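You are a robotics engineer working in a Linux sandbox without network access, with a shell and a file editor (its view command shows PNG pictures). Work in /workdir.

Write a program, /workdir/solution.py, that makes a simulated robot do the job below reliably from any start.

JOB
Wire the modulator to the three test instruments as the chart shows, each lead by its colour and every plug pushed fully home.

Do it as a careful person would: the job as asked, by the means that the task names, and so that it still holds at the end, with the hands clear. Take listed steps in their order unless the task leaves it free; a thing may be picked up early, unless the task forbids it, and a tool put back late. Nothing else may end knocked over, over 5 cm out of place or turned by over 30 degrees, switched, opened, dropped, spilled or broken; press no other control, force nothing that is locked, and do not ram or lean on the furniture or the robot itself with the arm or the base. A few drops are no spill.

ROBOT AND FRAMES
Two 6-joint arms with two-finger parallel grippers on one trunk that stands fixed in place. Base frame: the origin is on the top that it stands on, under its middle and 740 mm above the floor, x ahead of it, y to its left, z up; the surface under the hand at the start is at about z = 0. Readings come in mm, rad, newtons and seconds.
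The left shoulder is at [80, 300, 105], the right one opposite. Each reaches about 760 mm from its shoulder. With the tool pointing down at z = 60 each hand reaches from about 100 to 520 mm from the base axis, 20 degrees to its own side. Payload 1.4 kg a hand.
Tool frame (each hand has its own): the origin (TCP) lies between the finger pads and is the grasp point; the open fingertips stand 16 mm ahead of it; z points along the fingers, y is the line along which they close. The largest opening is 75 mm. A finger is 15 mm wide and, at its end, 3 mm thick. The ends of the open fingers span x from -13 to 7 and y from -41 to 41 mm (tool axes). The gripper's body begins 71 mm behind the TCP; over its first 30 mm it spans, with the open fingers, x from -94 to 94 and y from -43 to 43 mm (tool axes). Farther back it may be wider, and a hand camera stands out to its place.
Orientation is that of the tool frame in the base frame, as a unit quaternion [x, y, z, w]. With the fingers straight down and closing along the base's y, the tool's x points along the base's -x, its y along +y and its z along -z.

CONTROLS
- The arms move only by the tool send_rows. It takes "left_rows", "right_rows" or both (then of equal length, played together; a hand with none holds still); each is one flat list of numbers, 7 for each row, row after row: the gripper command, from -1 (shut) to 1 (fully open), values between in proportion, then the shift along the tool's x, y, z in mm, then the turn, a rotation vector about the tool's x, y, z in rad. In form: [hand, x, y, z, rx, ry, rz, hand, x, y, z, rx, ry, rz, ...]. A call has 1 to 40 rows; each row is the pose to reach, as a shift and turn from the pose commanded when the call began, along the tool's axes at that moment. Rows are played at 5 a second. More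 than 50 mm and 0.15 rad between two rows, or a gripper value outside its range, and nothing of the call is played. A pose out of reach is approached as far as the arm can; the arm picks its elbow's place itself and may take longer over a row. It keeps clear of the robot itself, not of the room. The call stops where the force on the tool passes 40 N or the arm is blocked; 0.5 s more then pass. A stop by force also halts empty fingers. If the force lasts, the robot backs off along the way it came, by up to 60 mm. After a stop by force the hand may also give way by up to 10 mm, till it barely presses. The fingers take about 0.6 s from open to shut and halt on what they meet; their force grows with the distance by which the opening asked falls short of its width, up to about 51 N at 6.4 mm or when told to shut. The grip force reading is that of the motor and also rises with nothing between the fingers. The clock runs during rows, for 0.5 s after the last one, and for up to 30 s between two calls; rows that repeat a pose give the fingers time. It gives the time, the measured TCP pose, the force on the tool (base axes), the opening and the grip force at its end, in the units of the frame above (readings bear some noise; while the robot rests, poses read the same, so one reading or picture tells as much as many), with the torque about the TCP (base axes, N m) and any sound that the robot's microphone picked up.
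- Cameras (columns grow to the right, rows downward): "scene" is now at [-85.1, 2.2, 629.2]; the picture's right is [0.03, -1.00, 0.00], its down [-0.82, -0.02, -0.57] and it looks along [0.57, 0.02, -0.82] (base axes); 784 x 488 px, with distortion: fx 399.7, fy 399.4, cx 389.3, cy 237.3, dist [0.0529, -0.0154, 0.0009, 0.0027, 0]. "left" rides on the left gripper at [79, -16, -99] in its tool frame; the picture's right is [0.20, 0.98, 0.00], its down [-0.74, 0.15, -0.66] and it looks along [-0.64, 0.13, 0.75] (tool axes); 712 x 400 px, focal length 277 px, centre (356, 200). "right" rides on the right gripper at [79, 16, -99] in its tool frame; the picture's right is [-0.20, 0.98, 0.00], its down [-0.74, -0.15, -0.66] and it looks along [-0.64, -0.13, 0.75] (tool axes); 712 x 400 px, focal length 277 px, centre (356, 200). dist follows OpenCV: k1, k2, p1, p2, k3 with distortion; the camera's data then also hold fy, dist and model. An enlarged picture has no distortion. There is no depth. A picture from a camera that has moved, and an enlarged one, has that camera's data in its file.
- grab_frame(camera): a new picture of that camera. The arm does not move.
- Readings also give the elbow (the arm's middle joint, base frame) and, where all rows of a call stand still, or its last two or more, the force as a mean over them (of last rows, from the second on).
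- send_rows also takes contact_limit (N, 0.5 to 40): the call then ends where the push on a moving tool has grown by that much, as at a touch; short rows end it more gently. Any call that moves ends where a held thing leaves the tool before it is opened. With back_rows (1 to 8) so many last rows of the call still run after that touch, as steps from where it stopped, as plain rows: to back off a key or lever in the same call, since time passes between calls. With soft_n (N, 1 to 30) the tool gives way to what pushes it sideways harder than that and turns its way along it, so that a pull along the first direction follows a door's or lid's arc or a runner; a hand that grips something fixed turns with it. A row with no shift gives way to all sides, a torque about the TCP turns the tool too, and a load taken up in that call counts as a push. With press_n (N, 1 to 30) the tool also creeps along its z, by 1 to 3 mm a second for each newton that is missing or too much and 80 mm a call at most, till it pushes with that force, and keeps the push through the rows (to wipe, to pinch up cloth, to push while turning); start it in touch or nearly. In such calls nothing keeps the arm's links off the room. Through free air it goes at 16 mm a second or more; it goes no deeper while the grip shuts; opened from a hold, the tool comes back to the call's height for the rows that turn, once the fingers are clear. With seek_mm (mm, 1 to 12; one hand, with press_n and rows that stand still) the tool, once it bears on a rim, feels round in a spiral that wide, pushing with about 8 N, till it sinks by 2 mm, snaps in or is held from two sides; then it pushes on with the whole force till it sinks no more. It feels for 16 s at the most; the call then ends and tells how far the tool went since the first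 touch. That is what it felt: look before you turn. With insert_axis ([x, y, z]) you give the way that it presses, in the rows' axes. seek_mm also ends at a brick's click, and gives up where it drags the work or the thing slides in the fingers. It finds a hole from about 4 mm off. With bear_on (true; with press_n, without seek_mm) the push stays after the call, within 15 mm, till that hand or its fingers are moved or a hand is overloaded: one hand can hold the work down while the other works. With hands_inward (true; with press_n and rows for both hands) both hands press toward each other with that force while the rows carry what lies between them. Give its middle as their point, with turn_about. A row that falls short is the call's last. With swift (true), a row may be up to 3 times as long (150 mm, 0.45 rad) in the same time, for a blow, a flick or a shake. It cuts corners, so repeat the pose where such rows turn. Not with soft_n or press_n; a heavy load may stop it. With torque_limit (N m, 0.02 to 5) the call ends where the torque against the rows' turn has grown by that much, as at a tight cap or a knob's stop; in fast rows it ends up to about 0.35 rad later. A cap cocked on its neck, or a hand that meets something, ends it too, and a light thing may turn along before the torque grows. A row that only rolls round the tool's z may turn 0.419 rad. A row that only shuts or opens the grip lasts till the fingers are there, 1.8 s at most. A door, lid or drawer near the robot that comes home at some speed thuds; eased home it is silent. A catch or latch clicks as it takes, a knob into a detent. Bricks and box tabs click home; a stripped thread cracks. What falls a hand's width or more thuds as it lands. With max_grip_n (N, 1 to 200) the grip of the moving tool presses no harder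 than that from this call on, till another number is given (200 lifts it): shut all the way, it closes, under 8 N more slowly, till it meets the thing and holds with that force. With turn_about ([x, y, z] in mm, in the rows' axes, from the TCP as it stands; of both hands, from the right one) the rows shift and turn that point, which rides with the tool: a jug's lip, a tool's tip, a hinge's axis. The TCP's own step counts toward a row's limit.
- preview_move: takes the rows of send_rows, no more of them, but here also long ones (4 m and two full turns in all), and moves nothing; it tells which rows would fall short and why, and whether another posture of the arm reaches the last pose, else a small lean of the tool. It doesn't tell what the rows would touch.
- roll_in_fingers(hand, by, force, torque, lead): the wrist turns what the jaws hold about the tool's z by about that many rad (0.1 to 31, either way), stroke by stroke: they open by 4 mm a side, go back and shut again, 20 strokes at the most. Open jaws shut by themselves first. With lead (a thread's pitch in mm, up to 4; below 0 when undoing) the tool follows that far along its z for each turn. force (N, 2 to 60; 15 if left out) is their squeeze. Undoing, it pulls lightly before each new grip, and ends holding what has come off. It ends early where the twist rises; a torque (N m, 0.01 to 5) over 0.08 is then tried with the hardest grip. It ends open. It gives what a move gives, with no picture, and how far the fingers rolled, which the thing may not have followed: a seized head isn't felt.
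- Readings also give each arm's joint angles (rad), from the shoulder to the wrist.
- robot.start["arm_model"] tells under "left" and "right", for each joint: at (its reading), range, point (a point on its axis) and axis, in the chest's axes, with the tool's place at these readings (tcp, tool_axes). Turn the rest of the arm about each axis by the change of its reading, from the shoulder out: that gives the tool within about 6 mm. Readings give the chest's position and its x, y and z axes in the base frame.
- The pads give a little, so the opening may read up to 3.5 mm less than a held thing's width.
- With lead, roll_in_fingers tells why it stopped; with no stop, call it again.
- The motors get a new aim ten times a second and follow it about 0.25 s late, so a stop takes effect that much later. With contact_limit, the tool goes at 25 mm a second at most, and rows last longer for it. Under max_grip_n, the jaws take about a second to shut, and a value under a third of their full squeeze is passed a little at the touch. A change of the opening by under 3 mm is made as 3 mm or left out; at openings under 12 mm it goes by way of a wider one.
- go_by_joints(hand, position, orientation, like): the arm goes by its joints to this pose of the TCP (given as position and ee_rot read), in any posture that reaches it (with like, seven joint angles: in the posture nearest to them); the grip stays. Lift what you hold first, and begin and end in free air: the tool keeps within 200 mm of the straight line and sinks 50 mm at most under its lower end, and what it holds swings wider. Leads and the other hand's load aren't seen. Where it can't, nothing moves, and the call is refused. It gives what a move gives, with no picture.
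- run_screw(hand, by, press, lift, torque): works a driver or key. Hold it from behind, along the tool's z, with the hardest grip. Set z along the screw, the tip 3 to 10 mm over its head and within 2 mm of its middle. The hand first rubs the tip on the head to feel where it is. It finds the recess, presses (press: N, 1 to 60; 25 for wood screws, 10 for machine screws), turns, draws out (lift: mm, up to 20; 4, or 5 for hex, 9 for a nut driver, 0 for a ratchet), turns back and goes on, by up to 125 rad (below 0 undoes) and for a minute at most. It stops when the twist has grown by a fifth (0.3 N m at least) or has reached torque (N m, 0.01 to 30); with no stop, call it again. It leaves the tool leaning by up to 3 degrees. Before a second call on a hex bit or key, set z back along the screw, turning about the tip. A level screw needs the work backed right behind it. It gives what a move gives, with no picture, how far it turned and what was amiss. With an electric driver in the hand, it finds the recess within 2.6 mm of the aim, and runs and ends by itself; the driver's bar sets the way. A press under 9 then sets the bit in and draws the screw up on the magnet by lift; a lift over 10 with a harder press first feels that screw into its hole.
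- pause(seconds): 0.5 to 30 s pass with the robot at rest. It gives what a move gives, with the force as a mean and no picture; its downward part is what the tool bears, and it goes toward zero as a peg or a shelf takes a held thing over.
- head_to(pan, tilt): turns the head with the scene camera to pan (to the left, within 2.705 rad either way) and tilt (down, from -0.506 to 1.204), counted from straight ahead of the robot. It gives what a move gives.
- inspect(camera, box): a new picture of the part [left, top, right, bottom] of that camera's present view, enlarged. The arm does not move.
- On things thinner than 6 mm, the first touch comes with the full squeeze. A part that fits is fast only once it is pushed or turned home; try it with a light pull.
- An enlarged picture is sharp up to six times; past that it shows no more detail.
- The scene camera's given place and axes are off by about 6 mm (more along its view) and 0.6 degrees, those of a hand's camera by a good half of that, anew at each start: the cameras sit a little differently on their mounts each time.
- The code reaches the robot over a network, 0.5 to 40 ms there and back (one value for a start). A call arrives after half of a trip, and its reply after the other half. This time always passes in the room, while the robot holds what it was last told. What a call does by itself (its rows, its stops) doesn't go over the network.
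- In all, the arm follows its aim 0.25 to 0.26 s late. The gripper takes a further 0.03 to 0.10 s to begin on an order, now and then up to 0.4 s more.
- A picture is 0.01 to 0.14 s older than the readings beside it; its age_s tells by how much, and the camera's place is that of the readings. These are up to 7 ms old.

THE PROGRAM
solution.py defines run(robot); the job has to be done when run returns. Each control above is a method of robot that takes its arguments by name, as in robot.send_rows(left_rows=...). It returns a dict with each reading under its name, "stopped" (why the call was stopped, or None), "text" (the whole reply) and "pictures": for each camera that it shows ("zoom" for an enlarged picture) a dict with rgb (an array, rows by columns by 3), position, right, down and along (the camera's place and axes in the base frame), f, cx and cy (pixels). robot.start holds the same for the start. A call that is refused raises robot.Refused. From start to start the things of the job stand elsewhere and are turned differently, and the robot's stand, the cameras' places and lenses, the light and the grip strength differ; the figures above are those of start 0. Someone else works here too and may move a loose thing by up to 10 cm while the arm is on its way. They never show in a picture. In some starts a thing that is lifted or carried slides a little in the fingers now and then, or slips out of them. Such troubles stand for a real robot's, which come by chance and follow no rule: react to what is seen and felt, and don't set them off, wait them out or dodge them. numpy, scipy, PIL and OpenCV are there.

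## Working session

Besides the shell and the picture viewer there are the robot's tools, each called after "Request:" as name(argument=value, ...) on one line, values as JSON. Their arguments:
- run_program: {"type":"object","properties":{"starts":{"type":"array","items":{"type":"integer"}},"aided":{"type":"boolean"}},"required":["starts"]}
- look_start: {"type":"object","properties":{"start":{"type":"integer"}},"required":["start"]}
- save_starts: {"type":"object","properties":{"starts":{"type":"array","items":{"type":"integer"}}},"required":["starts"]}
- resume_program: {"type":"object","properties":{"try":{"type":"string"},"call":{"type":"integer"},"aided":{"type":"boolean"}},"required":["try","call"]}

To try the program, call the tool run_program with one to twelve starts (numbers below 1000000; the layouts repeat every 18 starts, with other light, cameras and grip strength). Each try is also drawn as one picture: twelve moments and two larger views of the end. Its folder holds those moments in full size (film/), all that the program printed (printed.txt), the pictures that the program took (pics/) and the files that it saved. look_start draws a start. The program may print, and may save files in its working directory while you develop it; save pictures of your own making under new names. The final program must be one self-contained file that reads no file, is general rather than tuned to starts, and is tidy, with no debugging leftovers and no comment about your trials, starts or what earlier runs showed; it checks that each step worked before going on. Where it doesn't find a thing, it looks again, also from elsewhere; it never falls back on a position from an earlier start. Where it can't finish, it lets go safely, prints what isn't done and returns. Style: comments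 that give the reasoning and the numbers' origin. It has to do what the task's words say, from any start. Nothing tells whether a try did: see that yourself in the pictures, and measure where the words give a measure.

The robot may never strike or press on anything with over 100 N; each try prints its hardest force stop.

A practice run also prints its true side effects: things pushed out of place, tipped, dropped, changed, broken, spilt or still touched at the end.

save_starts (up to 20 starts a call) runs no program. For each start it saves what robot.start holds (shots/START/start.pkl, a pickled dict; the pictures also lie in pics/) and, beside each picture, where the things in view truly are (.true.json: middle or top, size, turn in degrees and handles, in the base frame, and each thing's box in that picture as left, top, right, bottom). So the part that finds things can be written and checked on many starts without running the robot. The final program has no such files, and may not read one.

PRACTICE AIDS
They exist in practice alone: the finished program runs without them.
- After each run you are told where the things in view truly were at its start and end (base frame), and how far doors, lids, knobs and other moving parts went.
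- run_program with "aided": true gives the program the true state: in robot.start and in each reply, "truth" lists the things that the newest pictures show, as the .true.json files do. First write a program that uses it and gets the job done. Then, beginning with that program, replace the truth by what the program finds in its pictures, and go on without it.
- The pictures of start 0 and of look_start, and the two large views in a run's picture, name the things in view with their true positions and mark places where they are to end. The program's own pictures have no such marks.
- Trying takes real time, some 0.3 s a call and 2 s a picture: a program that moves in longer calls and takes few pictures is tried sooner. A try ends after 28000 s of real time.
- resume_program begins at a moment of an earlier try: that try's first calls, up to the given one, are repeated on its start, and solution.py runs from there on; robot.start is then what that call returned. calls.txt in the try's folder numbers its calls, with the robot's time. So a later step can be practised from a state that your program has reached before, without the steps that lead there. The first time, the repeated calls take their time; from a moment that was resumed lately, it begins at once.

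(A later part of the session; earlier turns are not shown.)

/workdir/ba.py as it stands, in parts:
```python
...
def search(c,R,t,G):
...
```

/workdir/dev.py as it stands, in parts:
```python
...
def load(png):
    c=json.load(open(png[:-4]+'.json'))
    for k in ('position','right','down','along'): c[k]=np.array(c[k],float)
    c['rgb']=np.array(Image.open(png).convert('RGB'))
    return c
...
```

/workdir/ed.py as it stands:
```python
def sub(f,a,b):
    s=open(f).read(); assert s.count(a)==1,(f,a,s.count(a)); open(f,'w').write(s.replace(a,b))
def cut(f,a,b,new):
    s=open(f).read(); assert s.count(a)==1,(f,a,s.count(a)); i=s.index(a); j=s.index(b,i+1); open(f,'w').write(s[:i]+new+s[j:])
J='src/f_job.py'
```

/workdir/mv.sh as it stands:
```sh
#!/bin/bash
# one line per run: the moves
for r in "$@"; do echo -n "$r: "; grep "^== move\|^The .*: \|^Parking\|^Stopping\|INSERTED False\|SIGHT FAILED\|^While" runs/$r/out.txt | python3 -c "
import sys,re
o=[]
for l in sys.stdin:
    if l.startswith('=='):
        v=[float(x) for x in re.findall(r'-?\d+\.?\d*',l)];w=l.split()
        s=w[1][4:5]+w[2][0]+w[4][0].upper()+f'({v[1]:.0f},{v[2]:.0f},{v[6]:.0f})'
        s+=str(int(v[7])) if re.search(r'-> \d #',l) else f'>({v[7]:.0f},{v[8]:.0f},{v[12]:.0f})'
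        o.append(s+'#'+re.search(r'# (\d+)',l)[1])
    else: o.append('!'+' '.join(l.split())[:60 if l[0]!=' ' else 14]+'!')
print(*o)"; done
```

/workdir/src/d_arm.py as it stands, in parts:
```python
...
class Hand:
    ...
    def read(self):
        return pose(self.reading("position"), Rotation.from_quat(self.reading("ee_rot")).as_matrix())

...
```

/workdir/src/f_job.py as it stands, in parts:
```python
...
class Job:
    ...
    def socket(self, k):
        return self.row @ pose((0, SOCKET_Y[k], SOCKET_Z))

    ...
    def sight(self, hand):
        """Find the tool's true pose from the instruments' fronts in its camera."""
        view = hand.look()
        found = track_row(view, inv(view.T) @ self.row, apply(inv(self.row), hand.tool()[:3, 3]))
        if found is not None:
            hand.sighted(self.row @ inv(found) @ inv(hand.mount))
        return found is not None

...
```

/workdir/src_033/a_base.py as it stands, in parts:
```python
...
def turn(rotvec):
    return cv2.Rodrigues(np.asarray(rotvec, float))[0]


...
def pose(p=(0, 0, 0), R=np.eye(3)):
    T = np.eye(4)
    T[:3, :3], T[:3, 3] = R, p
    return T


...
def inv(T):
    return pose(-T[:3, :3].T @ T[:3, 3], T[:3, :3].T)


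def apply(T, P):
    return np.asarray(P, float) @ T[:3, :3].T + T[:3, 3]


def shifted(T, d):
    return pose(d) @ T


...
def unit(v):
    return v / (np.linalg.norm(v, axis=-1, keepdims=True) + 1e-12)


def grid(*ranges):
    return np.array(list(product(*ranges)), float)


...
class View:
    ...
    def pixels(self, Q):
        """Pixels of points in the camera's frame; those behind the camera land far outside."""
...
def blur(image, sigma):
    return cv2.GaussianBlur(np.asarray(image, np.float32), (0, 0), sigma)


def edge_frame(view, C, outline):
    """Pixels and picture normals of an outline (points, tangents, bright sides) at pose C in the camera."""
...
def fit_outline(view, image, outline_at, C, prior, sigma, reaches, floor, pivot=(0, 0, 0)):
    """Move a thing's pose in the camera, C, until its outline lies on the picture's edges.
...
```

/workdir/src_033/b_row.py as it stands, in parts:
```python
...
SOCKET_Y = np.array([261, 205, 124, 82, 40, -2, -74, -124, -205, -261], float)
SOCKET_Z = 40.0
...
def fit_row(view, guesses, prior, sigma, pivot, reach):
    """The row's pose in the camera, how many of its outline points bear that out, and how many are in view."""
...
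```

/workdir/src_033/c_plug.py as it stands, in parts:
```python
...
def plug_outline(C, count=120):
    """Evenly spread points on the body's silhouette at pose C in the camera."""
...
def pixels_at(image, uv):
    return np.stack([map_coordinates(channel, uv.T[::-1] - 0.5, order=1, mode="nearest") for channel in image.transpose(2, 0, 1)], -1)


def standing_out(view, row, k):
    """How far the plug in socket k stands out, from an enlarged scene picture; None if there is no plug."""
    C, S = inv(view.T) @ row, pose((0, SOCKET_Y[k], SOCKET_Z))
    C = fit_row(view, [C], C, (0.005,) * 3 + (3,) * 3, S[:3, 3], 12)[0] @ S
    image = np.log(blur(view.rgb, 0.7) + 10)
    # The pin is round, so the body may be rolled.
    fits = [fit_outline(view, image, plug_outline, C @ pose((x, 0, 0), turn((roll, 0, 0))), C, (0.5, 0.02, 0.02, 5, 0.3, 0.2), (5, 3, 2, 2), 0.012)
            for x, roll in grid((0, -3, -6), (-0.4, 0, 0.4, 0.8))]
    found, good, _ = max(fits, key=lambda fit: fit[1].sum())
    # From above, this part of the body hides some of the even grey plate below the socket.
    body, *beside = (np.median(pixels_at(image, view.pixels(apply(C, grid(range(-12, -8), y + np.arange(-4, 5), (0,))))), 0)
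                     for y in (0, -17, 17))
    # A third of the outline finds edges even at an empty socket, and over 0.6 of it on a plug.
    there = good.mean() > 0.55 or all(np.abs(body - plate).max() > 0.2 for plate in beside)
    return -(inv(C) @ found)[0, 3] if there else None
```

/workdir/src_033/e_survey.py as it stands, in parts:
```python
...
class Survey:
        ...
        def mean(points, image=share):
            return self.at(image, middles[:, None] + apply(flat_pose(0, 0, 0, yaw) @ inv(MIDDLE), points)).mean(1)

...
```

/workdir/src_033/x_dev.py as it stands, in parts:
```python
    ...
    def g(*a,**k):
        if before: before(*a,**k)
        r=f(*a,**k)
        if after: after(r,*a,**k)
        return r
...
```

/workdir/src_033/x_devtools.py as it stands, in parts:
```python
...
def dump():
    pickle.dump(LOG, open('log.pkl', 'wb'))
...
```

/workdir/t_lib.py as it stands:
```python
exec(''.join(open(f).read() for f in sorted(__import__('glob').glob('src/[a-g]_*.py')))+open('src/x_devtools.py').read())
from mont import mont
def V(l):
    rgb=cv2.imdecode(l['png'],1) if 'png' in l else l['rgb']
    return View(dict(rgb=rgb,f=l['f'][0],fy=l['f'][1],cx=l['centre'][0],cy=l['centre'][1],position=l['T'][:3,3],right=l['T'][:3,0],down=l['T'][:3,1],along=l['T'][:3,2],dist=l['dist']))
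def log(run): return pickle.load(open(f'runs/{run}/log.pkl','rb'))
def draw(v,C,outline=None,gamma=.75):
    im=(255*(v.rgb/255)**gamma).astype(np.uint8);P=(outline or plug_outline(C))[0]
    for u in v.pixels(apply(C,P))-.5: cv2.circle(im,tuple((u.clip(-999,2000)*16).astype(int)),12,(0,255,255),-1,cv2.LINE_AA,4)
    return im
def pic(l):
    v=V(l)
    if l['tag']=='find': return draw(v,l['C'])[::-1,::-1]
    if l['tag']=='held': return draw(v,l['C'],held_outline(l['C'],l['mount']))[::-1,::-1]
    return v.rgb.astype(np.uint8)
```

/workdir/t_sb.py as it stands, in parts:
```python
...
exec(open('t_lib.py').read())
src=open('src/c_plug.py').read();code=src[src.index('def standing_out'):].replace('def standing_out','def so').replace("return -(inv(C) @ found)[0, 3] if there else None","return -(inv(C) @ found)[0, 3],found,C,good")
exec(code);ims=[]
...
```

```bash
cd /workdir; ./mv.sh 034_start102 034_start138 034_start128; for s in 102 138 128; do grep "^seats" runs/034_start$s/out.txt | tail -4; done; tail -n 60 runs/034_start102/out.txt | cut -c1-230
```

```text
034_start102: TrR(291,-220,-52)>(247,-536,-79)#50 TbR(181,-263,-60)>(287,-496,-52)#83 yR(304,68,66)3#99 wR(114,42,83)2#137 yR(269,-402,-74)>(286,-276,-72)#188 wR(199,-339,-75)>(286,-226,-54)#219 wR(291,-234,-16)>(285,-176,-36)#243 wR(291,-176,8)>(285,-101,-18)#267 yR(305,-294,-40)>(286,-226,-54)#290 yL(294,-232,-19)0#308 !The yellow plug: out of reach! wR(295,-104,41)>(224,74,-36)#385 yR(284,-232,-11)>(285,-176,-36)#409 yR(290,-178,4)>(185,-127,-54)#434 yL(194,-135,-4)0#452 !INSERTED False! wR(236,56,71)>(284,124,0)#551 wL(278,128,28)1#570 rR(237,-64,80)4#615 bR(285,-468,-52)8#673 bR(120,-11,53)5#716 rR(245,-447,-72)7#758
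034_start138: TrR(295,-229,-53)>(226,-546,-83)#50 TbR(185,-270,-62)>(206,-526,-68)#83 yR(312,56,65)3#99 wR(124,35,82)2#138 bR(212,-515,-68)8#197 yR(269,-407,-75)>(288,-262,-72)#253 CbR(166,-18,56)>(189,-106,99)#276 wR(183,-304,-49)>(269,-162,-54)#318 wL(280,-167,-5)1#336 yR(276,-283,-30)>(289,-187,-36)#387 yL(292,-191,-4)0#407 rR(240,-72,77)4#454 rR(229,-447,-73)7#496 bR(153,33,71)5#551 !The black plug: the arm does not get to its place! bR(155,37,67)5#577
034_start128: TrR(344,-319,-63)>(324,-469,-75)#49 TbR(328,-201,-56)>(204,-490,-94)#71 wR(167,193,68)2#87 yR(266,208,76)3#128 bR(212,-476,-88)8#186 yL(278,-279,-73)0#231 CbL(337,-4,96)>(320,-69,93)#288 !The black cord: the fingers did not close on it alone! wL(150,-252,-95)1#312 rR(290,-1,79)4#363 rR(311,-381,-65)7#412 bL(234,25,-149)>(179,-5,-125)#522 bL(195,2,-134)5#545
seats 3:0.1 2:-0.1 0:-0.0 1:-0.1 4:-0.3
seats 3:0.1 2:-0.1 0:-0.0 1:-0.1 4:-0.2 8:1.7
seats 3:0.1 2:-0.1 0:-0.0 1:-0.1 4:-0.2 8:1.7 5:-0.5
seats 3:0.1 2:-0.1 0:-0.0 1:-0.1 4:-0.2 8:1.7 5:1.0 7:-0.3
seats 3:-0.1 2:-0.1 8:1.1 1:-0.1 0:0.1 4:-0.2
seats 3:-0.1 2:-0.1 8:0.3 1:-0.1 0:0.1 4:-0.1 7:-0.1
seats 3:0.3 2:-0.0 8:-0.1 1:-0.1 0:0.4 4:-0.1 7:-0.1
seats 3:0.3 2:-0.1 8:-0.1 1:-0.1 0:0.4 4:-0.1 7:-0.1 5:-0.4
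seats 2:0.0 3:-0.1 8:1.3 0:0.6 1:0.1 4:-0.2 7:-0.1
seats 2:-0.0 3:0.1 8:0.4 0:-0.2 1:0.1 4:-0.2 7:-0.1
seats 2:-0.0 3:-0.6 8:0.5 0:-0.5 1:0.0 4:-0.1 7:-0.1
seats 2:-0.2 3:0.1 8:0.4 0:-0.5 1:0.0 4:-2.0 7:-0.1 5:-0.1
     sight [ 0.2 -0.8 -0.6] [-0.   0.2 -0.1] F [-1.7  0.6 -0.9] # 696
     sight [ 1.   0.5 -0. ] [0.1 0.3 0.2] F [-5.6  0.5  1.4] # 698
     sight [ 2.2  0.5 -0.3] [-0.1  0.5  0.2] F [-8.8 -0.5  5.8] # 700
     push [ 2.2  0.5 -0.3] [-0.1  0.5  0.2] F [-8.8 -0.5  5.8] # 700
     push [3.8 1.1 1.3] [-0.4  0.  -0. ] F [-7.6 -1.7 -0.8] # 701
     push [5.8 0.  1.7] [-0.1 -0.4 -0.1] F [-9.  -0.6  4. ] # 702
     pushed True [10.1 -0.2  2.8] [ 0.1 -0.6 -0.3] F [-12.5  -0.1  -3.9] # 703 heard: snap
     INSERTED True [ 7.8  1.  -0.1] [0.2 0.2 0.2] F [-2.6 -0.7  1.9] # 704
     open [ 325.8 -280.2   49.6] [ 179.7   39.5 -179.7] F [-2.6 -0.7  1.9] # 704
seats 3:0.1 2:-0.1 0:-0.0 1:-0.1 4:-0.2 8:1.7
loose r[ 245. -447.]/-72/0.86 b[120. -11.]/53/0.98 # 715
  cpu 1.7 # 716
== move black 0.98 right [120.3 -11.1   7. ] [ 0.   0.  52.7] -> 5 # 716 t 734.9
   find [7.  3.4 2.1] [ 0.3 -1.5  1.9] 0.84 # 718
   find [-1.4 -0.1  0.4] [ 0.2  1.  -0.3] 0.8 # 720
   picked [5.6 2.9 2.3] [0.  0.  1.7] 12.8 [-0.1 -2.3  2.4]
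   held [10.8  0.1  2.7] [ 1.9 17.1  0.2] 0.61 # 727
   measured [-2.  -0.  -0.5] [ 0.  -0.9  0. ] True
     sight [-17.9  -0.1  -0.1] [-0.2  0.2  0.2] F [-1.3 -1.9  0.6] # 729
     sight [-11.   -2.1   0. ] [-0.3 -0.  -0. ] F [-2.6 -2.1 -0.7] # 731
     sight [-5.8  0.  -0.2] [-0.1 -0.  -0.2] F [-2.2 -0.9 -0.4] # 733
     sight [-2.2  0.7  0.6] [ 0.  -0.2 -0.3] F [-0.9  0.   0.8] # 735
     sight [-0.5 -0.  -0.2] [-0.1  0.4  0.5] F [-3.   1.3  4. ] # 737
     sight [ 0.3  0.  -0.2] [-0.2  0.5  0.5] F [-6.7 -2.8  4.8] # 739
     sight [ 0.6 -0.  -0.4] [0.  0.8 0.5] F [-8.1  1.2  8.3] # 741
     push [ 0.6 -0.  -0.4] [0.  0.8 0.5] F [-8.1  1.2  8.3] # 741
     push [ 2.2 -0.3  0.7] [-0.1 -0.1  0.1] F [-9.5 -2.8  5.7] # 742
     push [ 5.3 -0.8  1. ] [-0.1 -0.6 -0.2] F [-13.6   0.9   7.1] # 743
     pushed True [10.8 -1.3  1.6] [-0.1 -1.  -0.6] F [-15.9  -1.4   3.3] # 744 heard: snap
     INSERTED True [8.  0.7 0.3] [0.2 0.2 0.4] F [-4.5 -2.2  1. ] # 745
     open [326.2 -77.6  51.4] [ 179.8   39.  -179.5] F [-4.5 -2.2  1. ] # 745
seats 3:0.1 2:-0.1 0:-0.0 1:-0.1 4:-0.2 8:1.7 5:-0.5
loose r[ 245. -447.]/-72/0.86 # 757
  cpu 2.1 # 758
== move red 0.86 right [ 244.9 -446.6    7. ] [  0.    0.  -72.1] -> 7 # 758 t 785.1
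   find [-1.6 -6.1 -0.9] [-0.6  1.3 -2.3] 0.76 # 760
   find [-1.6  0.1 -0.3] [-0.4 -2.4  0.4] 0.85 # 762
   picked [-3.2 -5.4 -1.4] [ 0.   0.  -1.9] 12.8 [-2.7  1.   4.1]
   held [ 0.4 -0.  -0.6] [-0.  -0.6 -0.1] 0.56 # 769
   measured [ 0.4 -0.  -0.6] [ 0.  -0.6  0. ] True
     sight [-16.5   2.1  -0.4] [0.6 0.1 0.1] F [-0.6  0.4  0.2] # 771
     sight [-11.   -1.1  -0.9] [ 0.   0.2 -0. ] F [-2.5 -0.5 -0.8] # 773
     sight [-7.3  0.1  0.6] [-0.   0.1 -0.1] F [-3.  -0.7 -0.6] # 775
     sight [-3.9 -1.2  0.2] [-0.1  0.3 -0.2] F [-1.4 -0.6 -2.1] # 777
     sight [-1.   0.2  0.1] [-0.2  0.2  0. ] F [-2.6 -0.8 -1.8] # 779
     sight [ 0.9  0.4 -0.1] [-0.   0.3  0.2] F [-1.4  1.7  2.5] # 781
     sight [ 1.6  0.4 -0.3] [0.1 0.4 0.4] F [-7.  -1.3  5. ] # 783
     sight [ 2.   0.4 -0.6] [0.1 0.6 0.4] F [-11.2  -1.2   9. ] # 785
     push [ 2.   0.4 -0.6] [0.1 0.6 0.4] F [-11.2  -1.2   9. ] # 785
     push [3.5 0.6 0.8] [-0.   0.   0.3] F [-6.5  0.2  4.7] # 786
     push [7.  0.2 1.3] [-0.2 -0.4 -0.2] F [-15.1  -1.5   4.4] # 787
     pushed True [11.8 -0.3  1.9] [-0.2 -1.  -0.4] F [-19.2  -0.8   4.9] # 788 heard: snap
     INSERTED True [9.2 1.3 0.3] [0.3 0.  0.2] F [-0.7  0.2  1.8] # 789
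     open [ 325.3 -199.    51.4] [ 179.7   39.4 -179.7] F [-0.7  0.2  1.8] # 789
seats 3:0.1 2:-0.1 0:-0.0 1:-0.1 4:-0.2 8:1.7 5:1.0 7:-0.3
The yellow lead is in.
The white lead is in.
The red lead is in.
The black lead is in.
END plugged {3: 'yellow', 2: 'white', 0: 'yellow', 1: 'white', 4: 'red', 8: 'black', 5: 'black', 7: 'red'} t 840.2
```

```bash
cd /workdir; cat runs/034_start102/printed.txt | head -5; cat > t_snap.py <<'E'
import glob,re,numpy as np
rows=[]
for f in sorted(glob.glob('runs/03[0-9]_*/out.txt')):
    L=open(f).read().split('\n');k=None;cur={}
    for l in L:
        if l.startswith('== move'):
            m=re.search(r'-> (\d) #',l);k=m and int(m[1]);col=l.split()[2]
        if 'pushed True' in l:
            v=[float(x) for x in re.findall(r'-?\d+\.?\d*',l)];cur[k]=dict(run=f[5:-8],k=k,col=col,d=v[0],F=-v[6],seats=[]);rows.append(cur[k])
        if 'INSERTED True' in l and k in cur:
            v=[float(x) for x in re.findall(r'-?\d+\.?\d*',l)];cur[k].update(d2=v[0],F2=-v[6])
        if l.startswith('seats'):
            for a,b in re.findall(r'(\d):(\S+)',l):
                if int(a) in cur and b!='None': cur[int(a)]['seats'].append(float(b))
for cols in (('red','black'),('yellow','white')):
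    R=[r for r in rows if r['col'] in cols and r['seats']]
    print(cols,len(R),np.percentile([r['F'] for r in R],[0,10,50,90,100]))
    for r in R:
        if max(r['seats'])>.85: print('  ',*r.values())
E
python t_snap.py
```

```text
8 1
('red', 'black') 135 [ 7.3  10.84 15.5  19.86 27.  ]
   032_start100 5 black 9.8 11.2 [1.1, 1.2, 1.7, 1.8, 1.8, 1.9, 1.9, 1.7, 1.8, 1.6, 1.8, 1.8, 1.7, 1.8, 1.8, 1.7, 1.8] 7.3 1.3
   032_start105 8 black 9.6 13.6 [1.1] 7.6 5.1
   032_start108 5 black 12.1 15.0 [0.3, 0.3, 0.3, 0.3, 1.2, 1.2, 1.2] 7.5 1.4
   032_start111 5 black 10.8 11.2 [0.3, 0.3, 0.1, -0.1, 0.3, 0.3, 3.1, 0.2, 0.7, 0.2, 1.1, 0.9, 0.9, 0.9, 0.9, 0.9, 0.9, 0.9, 0.9, 1.0, 1.0, 1.0, 1.0, 1.0, 0.9, 1.0, 1.0, 1.0, 1.0] 8.4 1.9
   032_start111 8 black 17.5 16.5 [1.8, 0.9] 13.2 -7.5
   032_start20 5 black 13.2 15.2 [0.3, -0.4, 0.3, 0.4, 0.9, 0.8, 0.3] 8.9 1.8
   032_start24 8 black 11.3 20.1 [1.3, 1.4] 7.8 -1.8
   032_start30 5 black 10.9 12.9 [1.2, 1.1, 1.2, 1.2, 1.2, 1.2, 1.1, 1.2, 1.2, 1.1, 1.2, 1.2, 1.2, 1.2, 1.2, 1.2, 1.3, 1.1, 1.2, 1.2, 1.2, 1.2, 1.2, 1.2, 1.2] 8.4 3.4
   033_start100 5 black 11.3 18.3 [1.1, 1.1, 1.2, 1.1, 1.1] 7.5 1.5
   033_start110 8 black 9.7 7.7 [1.1] 8.1 1.4
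   033_start117 8 black 9.4 11.6 [1.2, 1.3, 1.3] 7.1 0.2
   033_start124 5 black 12.2 21.5 [1.3, 1.2, 1.3] 8.6 3.3
   033_start124 8 black 10.2 9.3 [1.0] 8.1 1.2
   033_start30 8 black 9.7 9.9 [1.3, 0.6, 1.3] 7.6 9.8
   033_start30 5 black 10.9 14.5 [1.1, 1.2] 7.3 -0.5
   034_start101 8 black 10.1 14.2 [1.2] 7.6 1.8
   034_start102 8 black 10.1 12.5 [1.7, 1.7, 1.7] 7.8 2.6
   034_start102 5 black 10.8 15.9 [-0.5, 1.0] 8.0 4.5
   034_start103 8 black 9.6 7.3 [0.9, 1.0, 1.0, 0.9] 6.9 2.6
   034_start106 5 black 12.2 16.3 [1.3, 1.3, 1.3, 1.3] 8.1 -3.0
   034_start119 5 black 11.6 11.2 [0.9, 0.9, 0.1] 8.2 1.1
   034_start120 5 black 11.4 10.9 [-0.4, 1.0, -0.5] 8.0 3.4
   034_start120 8 black 11.8 22.4 [1.1] 8.6 3.4
   034_start128 8 black 10.7 15.5 [0.5, 0.5, 1.3, -0.9, 1.3, 1.3, 0.4, 0.5, 0.4] 8.1 -2.1
   034_start135 5 black 12.3 11.9 [1.0] 8.2 2.7
   034_start136 8 black 11.7 20.9 [-0.8, 1.2, -0.9, -0.9] 8.7 -0.9
   034_start138 8 black 9.1 8.3 [1.2, 1.9, -0.5, 1.9, -0.5, -0.3, 1.2, 1.1, 0.3, -0.1, -0.1] 7.1 3.6
   034_start139 5 black 12.7 17.4 [1.0, -0.7, 1.1, 1.1, -0.9] 8.0 0.1
   034_start139 8 black 12.1 21.9 [0.5, 0.3, 1.1] 8.1 -1.3
('yellow', 'white') 138 [-0.6  11.21 16.25 20.6  29.  ]
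   032_start108 0 yellow 15.7 12.7 [0.8, 0.8, 0.8, 0.8, 0.8, 0.9, 0.9, 0.9, 0.9] 13.5 3.5
   032_start111 2 white 18.3 15.6 [0.1, 0.1, 0.0, 0.0, 1.2, 1.1, 1.5, 1.5, 1.4, 1.4, 1.4, 1.4, 1.5, 1.4, 1.4, 1.4, 1.5, 1.5, 1.5, 1.4, 1.3, 1.3, 1.3, 1.3, 1.3, 1.3] 13.7 0.5
   032_start24 1 white 14.6 -0.6 [1.2, 1.2, 1.1, 1.1, 1.1, 1.1, 1.1, 1.1] 14.6 -3.3
   033_start110 1 white 18.1 16.8 [1.0, 0.1, 0.0, 0.5, 1.3, 0.6, 0.8, 0.8] 14.7 -2.2
   033_start110 2 white 19.9 20.6 [0.9, 0.9, 0.7, 0.6, 0.6, 5.6, 0.6] 14.6 -3.6
   033_start110 0 yellow 18.0 16.9 [0.3, 1.1, 1.1, 1.1, 1.3] 14.8 -4.7
   033_start121 1 white 14.3 12.8 [1.0, 1.1, 1.1, 1.1, 1.1, 1.1, 1.1, 1.1] 11.7 1.9
   034_start103 1 white 13.5 10.8 [1.2, 1.2, 1.2, 1.2, 1.2, 1.2, 1.2, 1.2, 1.2] 11.2 -0.0
   034_start136 1 white 15.4 10.4 [1.0, 0.9, 0.9, 0.9, 0.9, 0.9, 0.9, 0.9, 0.9] 12.8 5.0
```

```bash
cd /workdir; cat t_v.py; cat mont.py; cat > t_seat2.py <<'E'
import sys
args=sys.argv[1:];sys.argv=sys.argv[:1]
exec(open('t_lib.py').read())
ims=[]
for a in args:
    run,k=a.split(':');k=int(k)
    l=[l for l in log(run) if l['tag']=='seat' and l['k']==k][-1];view=V(l);row=l['row']
    C,S=inv(view.T)@row,pose((0,SOCKET_Y[k],SOCKET_Z))
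    C=fit_row(view,[C],C,(0.005,)*3+(3,)*3,S[:3,3],12)[0]@S
    image=np.log(blur(view.rgb,0.7)+10)
    fits=[fit_outline(view,image,plug_outline,C@pose((x,0,0),turn((roll,0,0))),C,(0.5,0.02,0.02,5,0.3,0.2),(5,3,2,2),0.012) for x,roll in grid((0,-3,-6),(-0.4,0,0.4,0.8))]
    print(run,k,[(round(-(inv(C)@f)[0,3],1).item(),int(g.sum())) for f,g,_ in fits])
    f=max(fits,key=lambda fit:fit[1].sum())[0]
    u,v=view.pixels(apply(C,(-16,0,0))).astype(int);s=3
    im=(255*(view.rgb/255)**.6).astype(np.uint8)[v-75:v+75,u-60:u+60]
    im=cv2.resize(im,None,fx=s,fy=s,interpolation=cv2.INTER_CUBIC)
    for p in view.pixels(apply(f,plug_outline(f,60)[0])): cv2.circle(im,tuple((((p-(u-60,v-75))*s-.5)*16).astype(int)),14,(0,255,255),-1,cv2.LINE_AA,4)
    ims.append(im)
cv2.imwrite('pics/m.png',np.vstack([np.hstack(ims[:4]),np.hstack(ims[4:8])])[...,::-1])
E
python t_seat2.py 034_start102:8 034_start102:5 034_start139:5 034_start139:8 034_start106:5 034_start103:8 034_start138:8 034_start128:4
```

```text
import sys
args=sys.argv[1:];sys.argv=sys.argv[:1]
exec(open('t_lib.py').read())
ims=[]
for a in args:
    run,rng,*tags=a.split(':');lo,hi=map(int,rng.split('-'));tags=tags[0].split(',') if tags else ('find','held','seat')
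    for l in log(run):
        if lo<=l['n']<=hi and l['tag'] in tags:
            im=np.ascontiguousarray(pic(l));im=cv2.resize(im,(400,int(400*im.shape[0]/im.shape[1])));cv2.putText(im,f"{l['tag']} {l['n']}",(5,25),0,.8,(255,255,0),2);ims.append(im)
mont('pics/m.png',ims,5,.8)
import sys
from PIL import Image
def mont(out,files,cols=2,scale=1.0):
    ims=[Image.open(f).convert('RGB') if isinstance(f,str) else Image.fromarray(f) for f in files]
    ims=[i.resize((int(i.width*scale),int(i.height*scale)),Image.LANCZOS) for i in ims]
    w=max(i.width for i in ims);h=max(i.height for i in ims)
    W=Image.new('RGB',(w*min(cols,len(ims)),h*((len(ims)+cols-1)//cols)))
    for k,i in enumerate(ims): W.paste(i,((k%cols)*w,(k//cols)*h))
    W.save(out)
if __name__=='__main__':
    mont('pics/m.png',sys.argv[3:],int(sys.argv[1]),float(sys.argv[2]))
034_start102 8 [(1.7, 85), (1.7, 83), (0.7, 69), (0.7, 68), (1.7, 84), (1.7, 84), (0.8, 66), (1.1, 57), (2.8, 66), (6.0, 45), (3.3, 57), (3.3, 56)]
034_start102 5 [(-0.4, 76), (-0.7, 73), (-0.6, 60), (-0.5, 56), (1.0, 77), (1.1, 77), (0.9, 77), (1.0, 52), (5.2, 61), (5.2, 65), (5.2, 69), (3.7, 44)]
034_start139 5 [(-0.9, 83), (-1.0, 80), (-0.9, 89), (-1.0, 82), (1.1, 89), (1.1, 89), (1.1, 89), (1.1, 88), (3.7, 70), (3.4, 68), (3.7, 67), (3.9, 74)]
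034_start139 8 [(-2.2, 58), (-1.4, 59), (0.4, 77), (-2.9, 57), (0.7, 56), (1.1, 79), (0.4, 74), (0.7, 60), (3.7, 52), (3.6, 53), (5.2, 52), (3.1, 60)]
034_start106 5 [(-1.1, 71), (-1.4, 72), (-1.2, 65), (-0.1, 51), (1.8, 66), (1.3, 74), (1.7, 58), (1.3, 56), (4.5, 68), (4.6, 51), (4.5, 46), (5.3, 20)]
034_start103 8 [(-1.3, 60), (-0.0, 73), (-0.0, 70), (-1.6, 63), (2.2, 56), (0.9, 83), (1.0, 80), (1.0, 59), (4.1, 61), (3.8, 60), (5.8, 45), (4.1, 62)]
034_start138 8 [(-0.4, 45), (-0.1, 88), (0.2, 76), (-1.3, 63), (1.2, 59), (1.4, 44), (1.4, 47), (1.8, 72), (5.6, 26), (5.0, 27), (5.0, 26), (3.9, 53)]
034_start128 4 [(-2.0, 46), (-0.9, 35), (-1.0, 38), (-1.9, 34), (0.8, 42), (1.3, 34), (1.7, 36), (1.6, 31), (5.6, 35), (3.8, 34), (4.1, 31), (5.8, 27)]
```

View /workdir/pics/m.png

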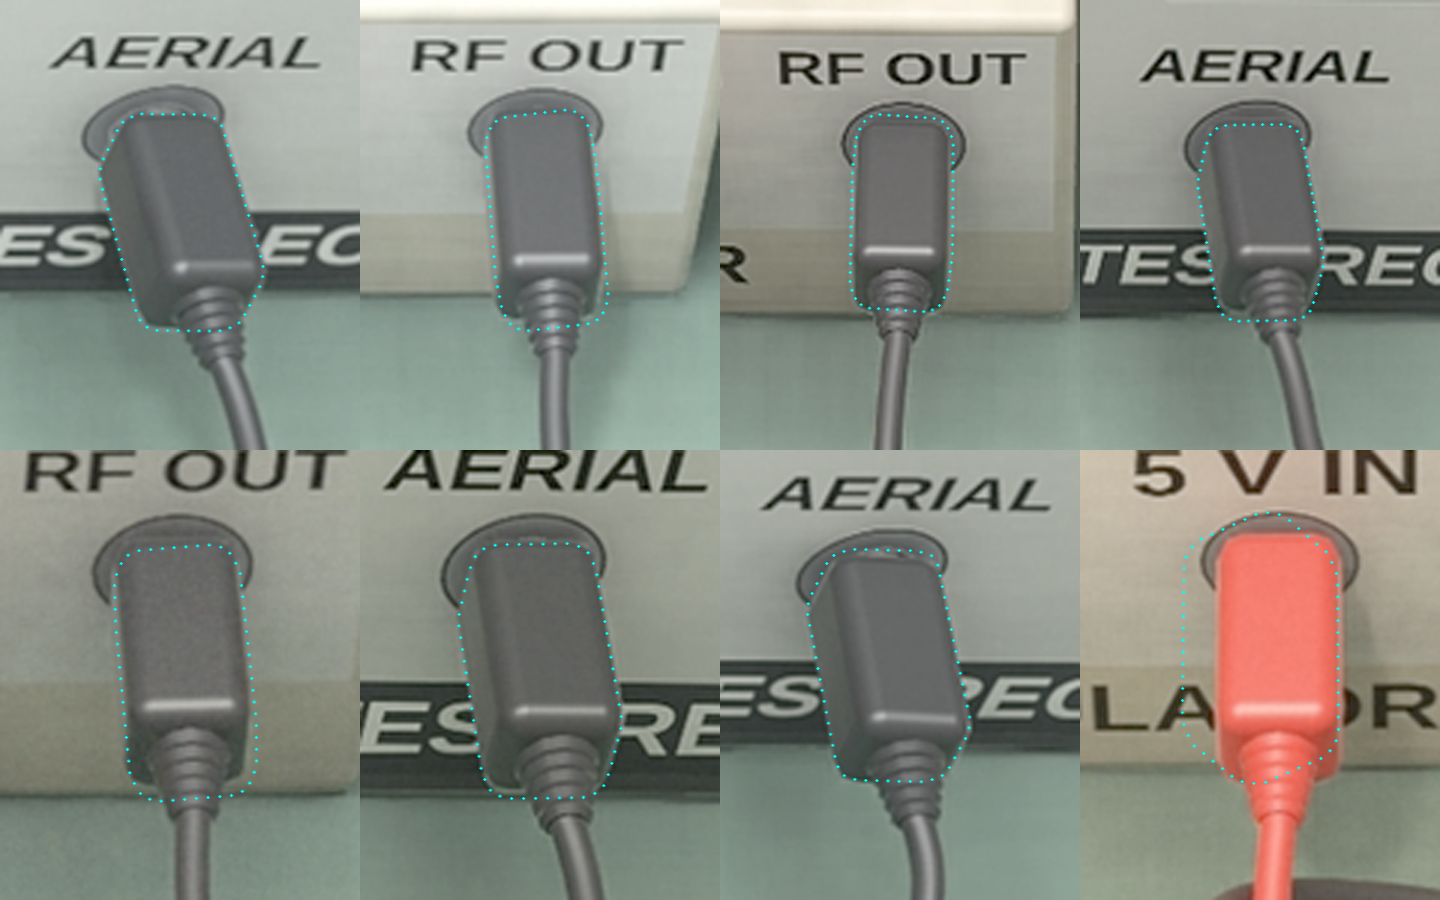

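```bash
cd /workdir; cat > t_seat3.py <<'E'
import sys,glob
sys.argv=sys.argv[:1]
exec(open('t_lib.py').read())
S_=[]
for f in sorted(glob.glob('runs/03[2-4]_*/log.pkl')):
    run=f[5:-8];L=[l for l in log(run) if l['tag']=='seat']
    if not L: continue
    last={}
    for l in L:
        if l['stage']==L[-1]['stage'] or l['out'] is None or l['out']>2.2: last[(l['k'],l['stage'] if l['stage']!=L[-1]['stage'] else 'end')]=l
    S_+=[dict(l,run=run,end=k[1]=='end') for k,l in last.items()]
pickle.dump(S_,open('seats.pkl','wb'));print(len(S_),sum(not l['end'] for l in S_))
E
python t_seat3.py
cat > t_seat4.py <<'E'
import sys,glob
sys.argv=sys.argv[:1]
exec(open('t_lib.py').read())
from multiprocessing import Pool
S_=pickle.load(open('seats.pkl','rb'))
def one(l):
    view=V(l);row=l['row'];k=l['k']
    C,S=inv(view.T)@row,pose((0,SOCKET_Y[k],SOCKET_Z))
    C1,good,seen=fit_row(view,[C],C,(0.005,)*3+(3,)*3,S[:3,3],12)
    return (inv(C@S)@C1@S)[:3,3],good,seen
with Pool(8) as p: R=p.map(one,S_)
import collections
by=collections.defaultdict(list)
for l,r in zip(S_,R):
    if l['end']: by[l['run']].append((l['k'],r))
for run,v in list(by.items())[-12:]: print(run[4:],*[f"{k}:{r[0]}{r[1]/r[2]:.1f}".replace('  ',' ') for k,r in sorted(v,key=lambda x:x[0])])
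E
python t_seat4.py; nproc
```

```text
262 4
start101 0:[ 2.2 -0.9 -2.2]0.7 1:[ 2.6 -0.7 -2.8]0.7 2:[ 3. -0.6 -3.4]0.7 3:[ 3.5 -0.5 -4. ]0.8 4:[ 3.4 -0.5 -4.1]0.8 5:[ 3.4 -0.5 -4.1]0.8 7:[ 3.8 -0.5 -5. ]0.8 8:[ 3.4 -0.4 -4.7]0.9
start102 0:[-4.8 -0.2 6.4]0.8 1:[-4.4 -0.1 5.9]0.8 2:[-3.8 -0.1 5. ]0.7 3:[-3.2 -0.  4.4]0.8 4:[-3.2 -0.  4.3]0.8 5:[-3.2 -0.  4.3]0.8 7:[-2.7 -0.1 3.7]0.8 8:[-2.7 -0.1 3.7]0.8
start103 0:[-6.8 -0.4 8. ]0.8 1:[-6.1 -0.1 7.2]0.7 2:[-6.2 -0.3 7.4]0.7 3:[-6. -0.3 7. ]0.7 4:[-5.6 -0.1 6.5]0.7 5:[-6.1 -0.3 7.1]0.7 7:[-5.9 -0.3 6.8]0.8 8:[-6.1 -0.3 6.9]0.9
start106 0:[-1.2 0.4 2.3]0.8 1:[-1.2 0.5 2.1]0.8 2:[-1.8 0.4 2.7]0.7 3:[-1.9 0.4 2.7]0.7 4:[-2.  0.4 2.7]0.7 5:[-3.  0.5 3.7]0.7 7:[-4.8 0.7 5.3]0.7 8:[-5.3 0.9 5.7]0.7
start119 0:[-0.5 0.1 1.1]0.8 1:[-0.9 0.  1.4]0.7 2:[-0.8 0.  1.1]0.7 3:[-0.9 0.1 1.2]0.8 4:[-1.2 0.1 1.4]0.8 5:[-1.5 0.  1.6]0.8 7:[-1.9 0.1 1.9]0.8 8:[-2.6 0.2 2.5]0.9
start120 0:[-1.4 -0.  3.1]0.8 1:[-1.1 0.1 2.5]0.8 2:[-1.3 0.1 2.5]0.7 3:[-1.1 0.1 2.1]0.7 4:[-0.9 0.2 1.6]0.8 5:[-1.  0.2 1.7]0.8 7:[-1.7 0.2 2.2]0.8 8:[-2.2 0.4 2.7]0.9
start128 0:[ 3.3 -3.9 -3.2]0.5 1:[ 4.3 -3.6 -4.5]0.4 2:[ 12.1 -1.3 -14.5]0.7 3:[ 3.7 -2.3 -4. ]0.3 4:[ 2.6 1. -2.5]0.4 5:[ 3.9 0.7 -4.3]0.4 7:[ 10.6 -0.5 -13.1]0.7 8:[ 10.3 -0.3 -12.8]0.7
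start129 0:[ 2.3 -1. -1.8]0.8 1:[ 3. -0.8 -2.6]0.7 2:[ 4.2 -0.5 -4.1]0.7 3:[ 4.8 -0.6 -4.8]0.7 4:[ 5.3 -0.5 -5.4]0.8 5:[ 5.4 -0.5 -5.6]0.8 7:[ 5.8 -0.5 -6.1]0.8 8:[ 5.8 -0.3 -6.2]0.9
start135 0:[ 0.1 -0.2 0.7]0.7 1:[ 0.3 -0.1 0.4]0.7 2:[ 0.7 0.1 -0.1]0.7 3:[ 0.6 0. -0. ]0.7 4:[ 0.3 -0.  0.3]0.8 5:[-0. -0.1 0.7]0.8 7:[-0.1 -0.  0.8]0.8 8:[-0.2 -0.1 0.9]0.8
start136 0:[ 1.1 -0.5 -0.8]0.8 1:[ 1.4 -0.3 -1.3]0.7 2:[ 2. -0. -2.3]0.7 3:[ 2.1 -0.1 -2.4]0.7 4:[ 2.5 0.1 -2.9]0.8 5:[ 2.1 0. -2.4]0.7 7:[ 2.6 0.2 -3.3]0.8 8:[ 2.5 0.2 -3. ]0.8
start138 0:[ 2.6 -0.6 -2.2]0.8 1:[ 2.7 -0.5 -2.5]0.8 2:[ 2.8 -0.4 -2.9]0.7 3:[ 2.7 -0.4 -3. ]0.7 4:[ 2.7 -0.4 -2.9]0.8 5:[ 2.1 -0.4 -2.3]0.8 7:[ 1.5 -0.2 -1.6]0.8 8:[ 0.9 -0.2 -1.2]0.8
start139 0:[ 1.9 -0.6 -1.2]0.7 1:[ 2.7 -0.2 -2.2]0.7 2:[ 3.7 0.1 -3.6]0.7 3:[ 4.6 0.3 -4.8]0.8 4:[ 4.9 0.4 -5.2]0.8 5:[ 5.3 0.4 -5.8]0.8 7:[ 6.6 0.4 -7.4]0.8 8:[ 6.8 0.5 -7.9]0.9
2
```

```bash
cd /workdir; cat > t_seat5.py <<'E'
import sys,glob
sys.argv=sys.argv[:1]
exec(open('t_lib.py').read())
from multiprocessing import Pool
S_=pickle.load(open('seats.pkl','rb'))
def one(l):
    view=V(l);row=l['row'];k=l['k']
    C,S=inv(view.T)@row,pose((0,SOCKET_Y[k],SOCKET_Z))
    ray=unit(apply(C,S[:3,3]))
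    C1,good,seen=fit_row(view,[shifted(C,d*ray) for d in range(-24,25,6)],None,(0.005,)*3+(5,)*3,S[:3,3],12)
    return C1@S,good/seen
with Pool(2) as p: R=p.map(one,S_)
print(np.percentile([r[1]*100 for r in R],[0,2,10,50,100]))
for l,r in zip(S_,R): l['C']=r[0];l['share']=r[1]
print([(l['run'],l['k'],round(l['share'],2)) for l in S_ if l['share']<.6])
pickle.dump(S_,open('seats.pkl','wb'))
E
time python t_seat5.py
cat > t_seat6.py <<'E'
import sys,glob
args=sys.argv[1:];sys.argv=sys.argv[:1]
exec(open('t_lib.py').read())
S_=pickle.load(open('seats.pkl','rb'))
COL={0:'y',3:'y',1:'w',2:'w',4:'r',7:'r',5:'b',8:'b'}
XS=np.arange(-1.5,8,.1)
def curve(l,knee=.04):
    view=V(l);C=l['C'];image=np.log(blur(view.rgb,.7)+10)
    gx,gy=cv2.Sobel(image,cv2.CV_32F,1,0)/8,cv2.Sobel(image,cv2.CV_32F,0,1)/8
    out=[]
    for roll in np.arange(-.7,.8,.1):
        P=C@pose(R=turn((roll,0,0)));o=plug_outline(P);_,n=edge_frame(view,P,o)
        uv=view.pixels(apply(P,o[0]-XS[:,None,None]*(1,0,0))).reshape(-1,2)
        n=np.tile(n,(len(XS),1))
        s=pixels_at(gx,uv)*n[:,:1]+pixels_at(gy,uv)*n[:,1:]
        s=np.sqrt((s**2).mean(1))
        out.append((s/(s+knee)).reshape(len(XS),-1).mean(1))
    return np.array(out)
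if __name__=='__main__':
  import collections
  by=collections.defaultdict(list)
  for l in S_:
    c=curve(l);i,j=np.unravel_index(c.argmax(),c.shape);l['new']=XS[j];l['sc']=c.max()
    by[COL[l['k']]].append(l)
  for c,L in by.items():
    print(c,np.percentile([l['new'] for l in L if l['end']],[0,5,25,50,75,95,100]),np.percentile([100*l['sc'] for l in L],[0,5,50,100]))
    print('   ',*[f"{l['run'][2:3]}_{l['run'][9:]}:{l['k']}={l['new']:.1f}({l['out'] and round(l['out'],1)})" for l in L if abs(l['new'])>.6 or not l['end'] or abs(l['out'])>.8])
E
time python t_seat6.py
```

```text
[44.4 68.6 70.9 76.2 92.2]
[('033_start110', 0, np.float64(0.44))]
b [-1.5 -0.9 -0.2  0.2  0.5  1.3  1.8] [30.9 55.4 66.3 74.1]
    2_100:5=1.8(1.8) 2_105:8=0.8(1.1) 2_108:5=1.4(1.2) 2_111:5=3.0(3.1) 2_111:5=1.0(1.0) 2_111:8=1.0(0.9) 2_137:5=1.3(None) 2_24:5=0.0(-1.2) 2_24:8=-0.1(1.4) 2_29:5=-1.0(-0.0) 2_30:5=-0.2(1.2) 3_100:5=-0.7(1.1) 3_100:8=0.8(0.1) 3_110:8=0.8(1.1) 3_117:8=1.1(1.3) 3_121:5=0.5(-1.8) 3_121:8=0.7(0.7) 3_124:5=0.1(1.3) 3_124:8=1.0(1.0) 3_135:8=0.0(-1.1) 3_137:5=1.0(None) 3_137:8=0.7(0.8) 3_30:8=0.1(1.3) 3_30:5=-0.3(1.2) 4_101:8=-0.1(1.2) 4_102:8=1.6(1.7) 4_102:5=-0.4(1.0) 4_103:8=0.6(0.9) 4_106:5=-1.2(1.3) 4_119:5=-1.4(0.1) 4_120:8=-0.8(1.1) 4_128:5=-1.5(-0.1) 4_129:8=0.7(0.6) 4_135:5=-0.2(1.0) 4_136:8=0.0(-0.9) 4_138:8=1.4(-0.1) 4_139:5=-0.8(-0.9) 4_139:8=0.3(1.1)
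w [-0.2 -0.1  0.   0.1  0.2  1.2  1.6] [69.9 76.7 80.4 82.8]
    2_111:2=1.6(1.3) 2_111:1=0.6(0.5) 2_24:1=1.2(1.1) 3_110:2=0.5(5.6) 3_110:1=0.1(0.8) 3_121:1=1.3(1.1) 3_135:1=0.6(0.3) 4_103:1=1.5(1.2) 4_136:1=1.0(0.9)
y [-0.5 -0.4 -0.2  0.   0.1  0.6  1. ] [51.  69.8 80.3 83.4]
    2_104:0=0.9(0.8) 2_108:0=1.0(0.9) 2_127:0=0.8(0.5) 3_110:3=0.0(-0.9) 3_110:0=0.1(1.3) 4_139:0=0.6(0.4)
r [-0.6 -0.5 -0.3 -0.2  0.   0.4  1.1] [71.7 72.9 76.2 77.8]
    2_111:7=1.1(0.7) 3_110:4=-0.3(-0.9) 3_137:7=0.6(0.2) 4_128:4=-0.1(-2.0)
real	0m38.860s
user	1m7.749s
sys	0m0.981s

real	0m40.864s
user	0m37.709s
sys	0m2.596s
```

```bash
cd /workdir; python - <<'E'
exec(open('ed.py').read())
s=open('src/c_plug.py').read();i=s.index('def standing_out')
open('src/c_plug.py','w').write(s[:i]+'''def standing_out(view, row, k):
    """How far the plug in socket k stands out, from an enlarged scene picture; None if there is no plug."""
    C, S = inv(view.T) @ row, pose((0, SOCKET_Y[k], SOCKET_Z))
    # The camera's given place is least sure along its line of sight.
    guesses = [shifted(C, d * unit(apply(C, S[:3, 3]))) for d in range(-24, 25, 6)]
    C = fit_row(view, guesses, None, (0.005,) * 3 + (5,) * 3, S[:3, 3], 12)[0] @ S
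    image, outs, scores = np.log(blur(view.rgb, 0.7) + 10), np.arange(-0.5, 8, 0.1), []
    # The pin is round, so the body may be rolled. Every place is tried, since the fronts have edges close by.
    for P in (C @ pose(R=turn((roll, 0, 0))) for roll in np.arange(-0.7, 0.85, 0.1)):
        outline = plug_outline(P)
        uv, n = view.pixels(apply(P, outline[0] - outs[:, None, None] * (1, 0, 0))), edge_frame(view, P, outline)[1]
        step = np.linalg.norm(pixels_at(image, uv + n) - pixels_at(image, uv - n), axis=-1)
        scores.append((step / (step + 0.14)).mean(0))
    scores = np.max(scores, 0)
    # From above, this part of the body hides some of the even grey plate below the socket.
    body, *beside = (np.median(pixels_at(image, view.pixels(apply(C, grid(range(-12, -8), y + np.arange(-4, 5), (0,))))), 0)
                     for y in (0, -17, 17))
    DBG.append((scores.max(),min(np.abs(body - plate).max() for plate in beside)))
    there = scores.max() > 0.45 or all(np.abs(body - plate).max() > 0.2 for plate in beside)
    return outs[scores.argmax()] if there else None
''')
E
cat > t_seat7.py <<'E'
import sys,glob
sys.argv=sys.argv[:1]
exec(open('t_lib.py').read())
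from multiprocessing import Pool
S_=pickle.load(open('seats.pkl','rb'));DBG=[]
COL={0:'y',3:'y',1:'w',2:'w',4:'r',7:'r',5:'b',8:'b'}
def one(l):
    v=V(l);r=standing_out(v,l['row'],l['k']);d=DBG[-1];e=None
    if l['k'] in (7,8): e=(standing_out(v,l['row'],{7:6,8:9}[l['k']]),*DBG[-1])
    return r,d,e
with Pool(2) as p: R=p.map(one,S_)
for c in 'ywrb':
    L=[(l,r) for l,r in zip(S_,R) if COL[l['k']]==c]
    print(c,np.percentile([100*r[1][0] for l,r in L],[0,2,5,50]),np.percentile([100*r[1][1] for l,r in L],[0,2,5,50]))
    print('   ',*[f"{l['run'][2:3]}_{l['run'][9:]}:{l['k']}={r[0] and round(r[0],1)}({l['out'] and round(l['out'],1)},{r[1][0]:.2f})" for l,r in L if r[0] is None or r[0]>.75 or not l['end']])
E=[r[2] for r in R if r[2]];print('empty',len(E),sum(e[0] is not None for e in E),np.percentile([100*e[1] for e in E],[0,50,95,100]),np.percentile([100*e[2] for e in E],[0,50,95,100]))
E
time python t_seat7.py
```

```text
y [51.3 66.7 69.6 80.3] [27.  29.4 34.2 61.6]
    2_104:0=0.8(0.8,0.79) 2_108:0=1.0(0.9,0.82) 2_127:0=0.8(0.5,0.81)
w [69.5 76.  76.5 80.1] [38.8 40.5 44.7 70.8]
    2_111:2=1.6(1.3,0.81) 2_24:1=1.2(1.1,0.82) 3_110:2=0.4(5.6,0.80) 3_121:1=1.3(1.1,0.80) 4_103:1=1.5(1.2,0.81) 4_136:1=1.0(0.9,0.82)
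r [71.6 72.3 72.7 76.1] [40.  45.  49.7 62.3]
   
b [31.3 38.9 55.4 66.6] [ 1.6 13.9 38.5 61. ]
    2_100:5=1.8(1.8,0.66) 2_105:8=1.0(1.1,0.68) 2_108:5=1.4(1.2,0.66) 2_111:5=3.0(3.1,0.62) 2_111:8=0.9(0.9,0.74) 2_137:5=None(None,0.33) 3_100:8=0.8(0.1,0.70) 3_110:8=0.8(1.1,0.67) 3_117:8=1.1(1.3,0.71) 3_121:8=0.8(0.7,0.72) 3_124:8=1.0(1.0,0.70) 3_137:5=None(None,0.31) 4_102:8=1.5(1.7,0.73) 4_138:8=1.4(-0.1,0.50) 4_139:5=1.4(-0.9,0.62)
empty 64 0 [25.4 34.9 40.8 43.8] [0.3 1.3 3.3 3.7]
real	1m10.159s
user	2m12.531s
sys	0m0.847s
```

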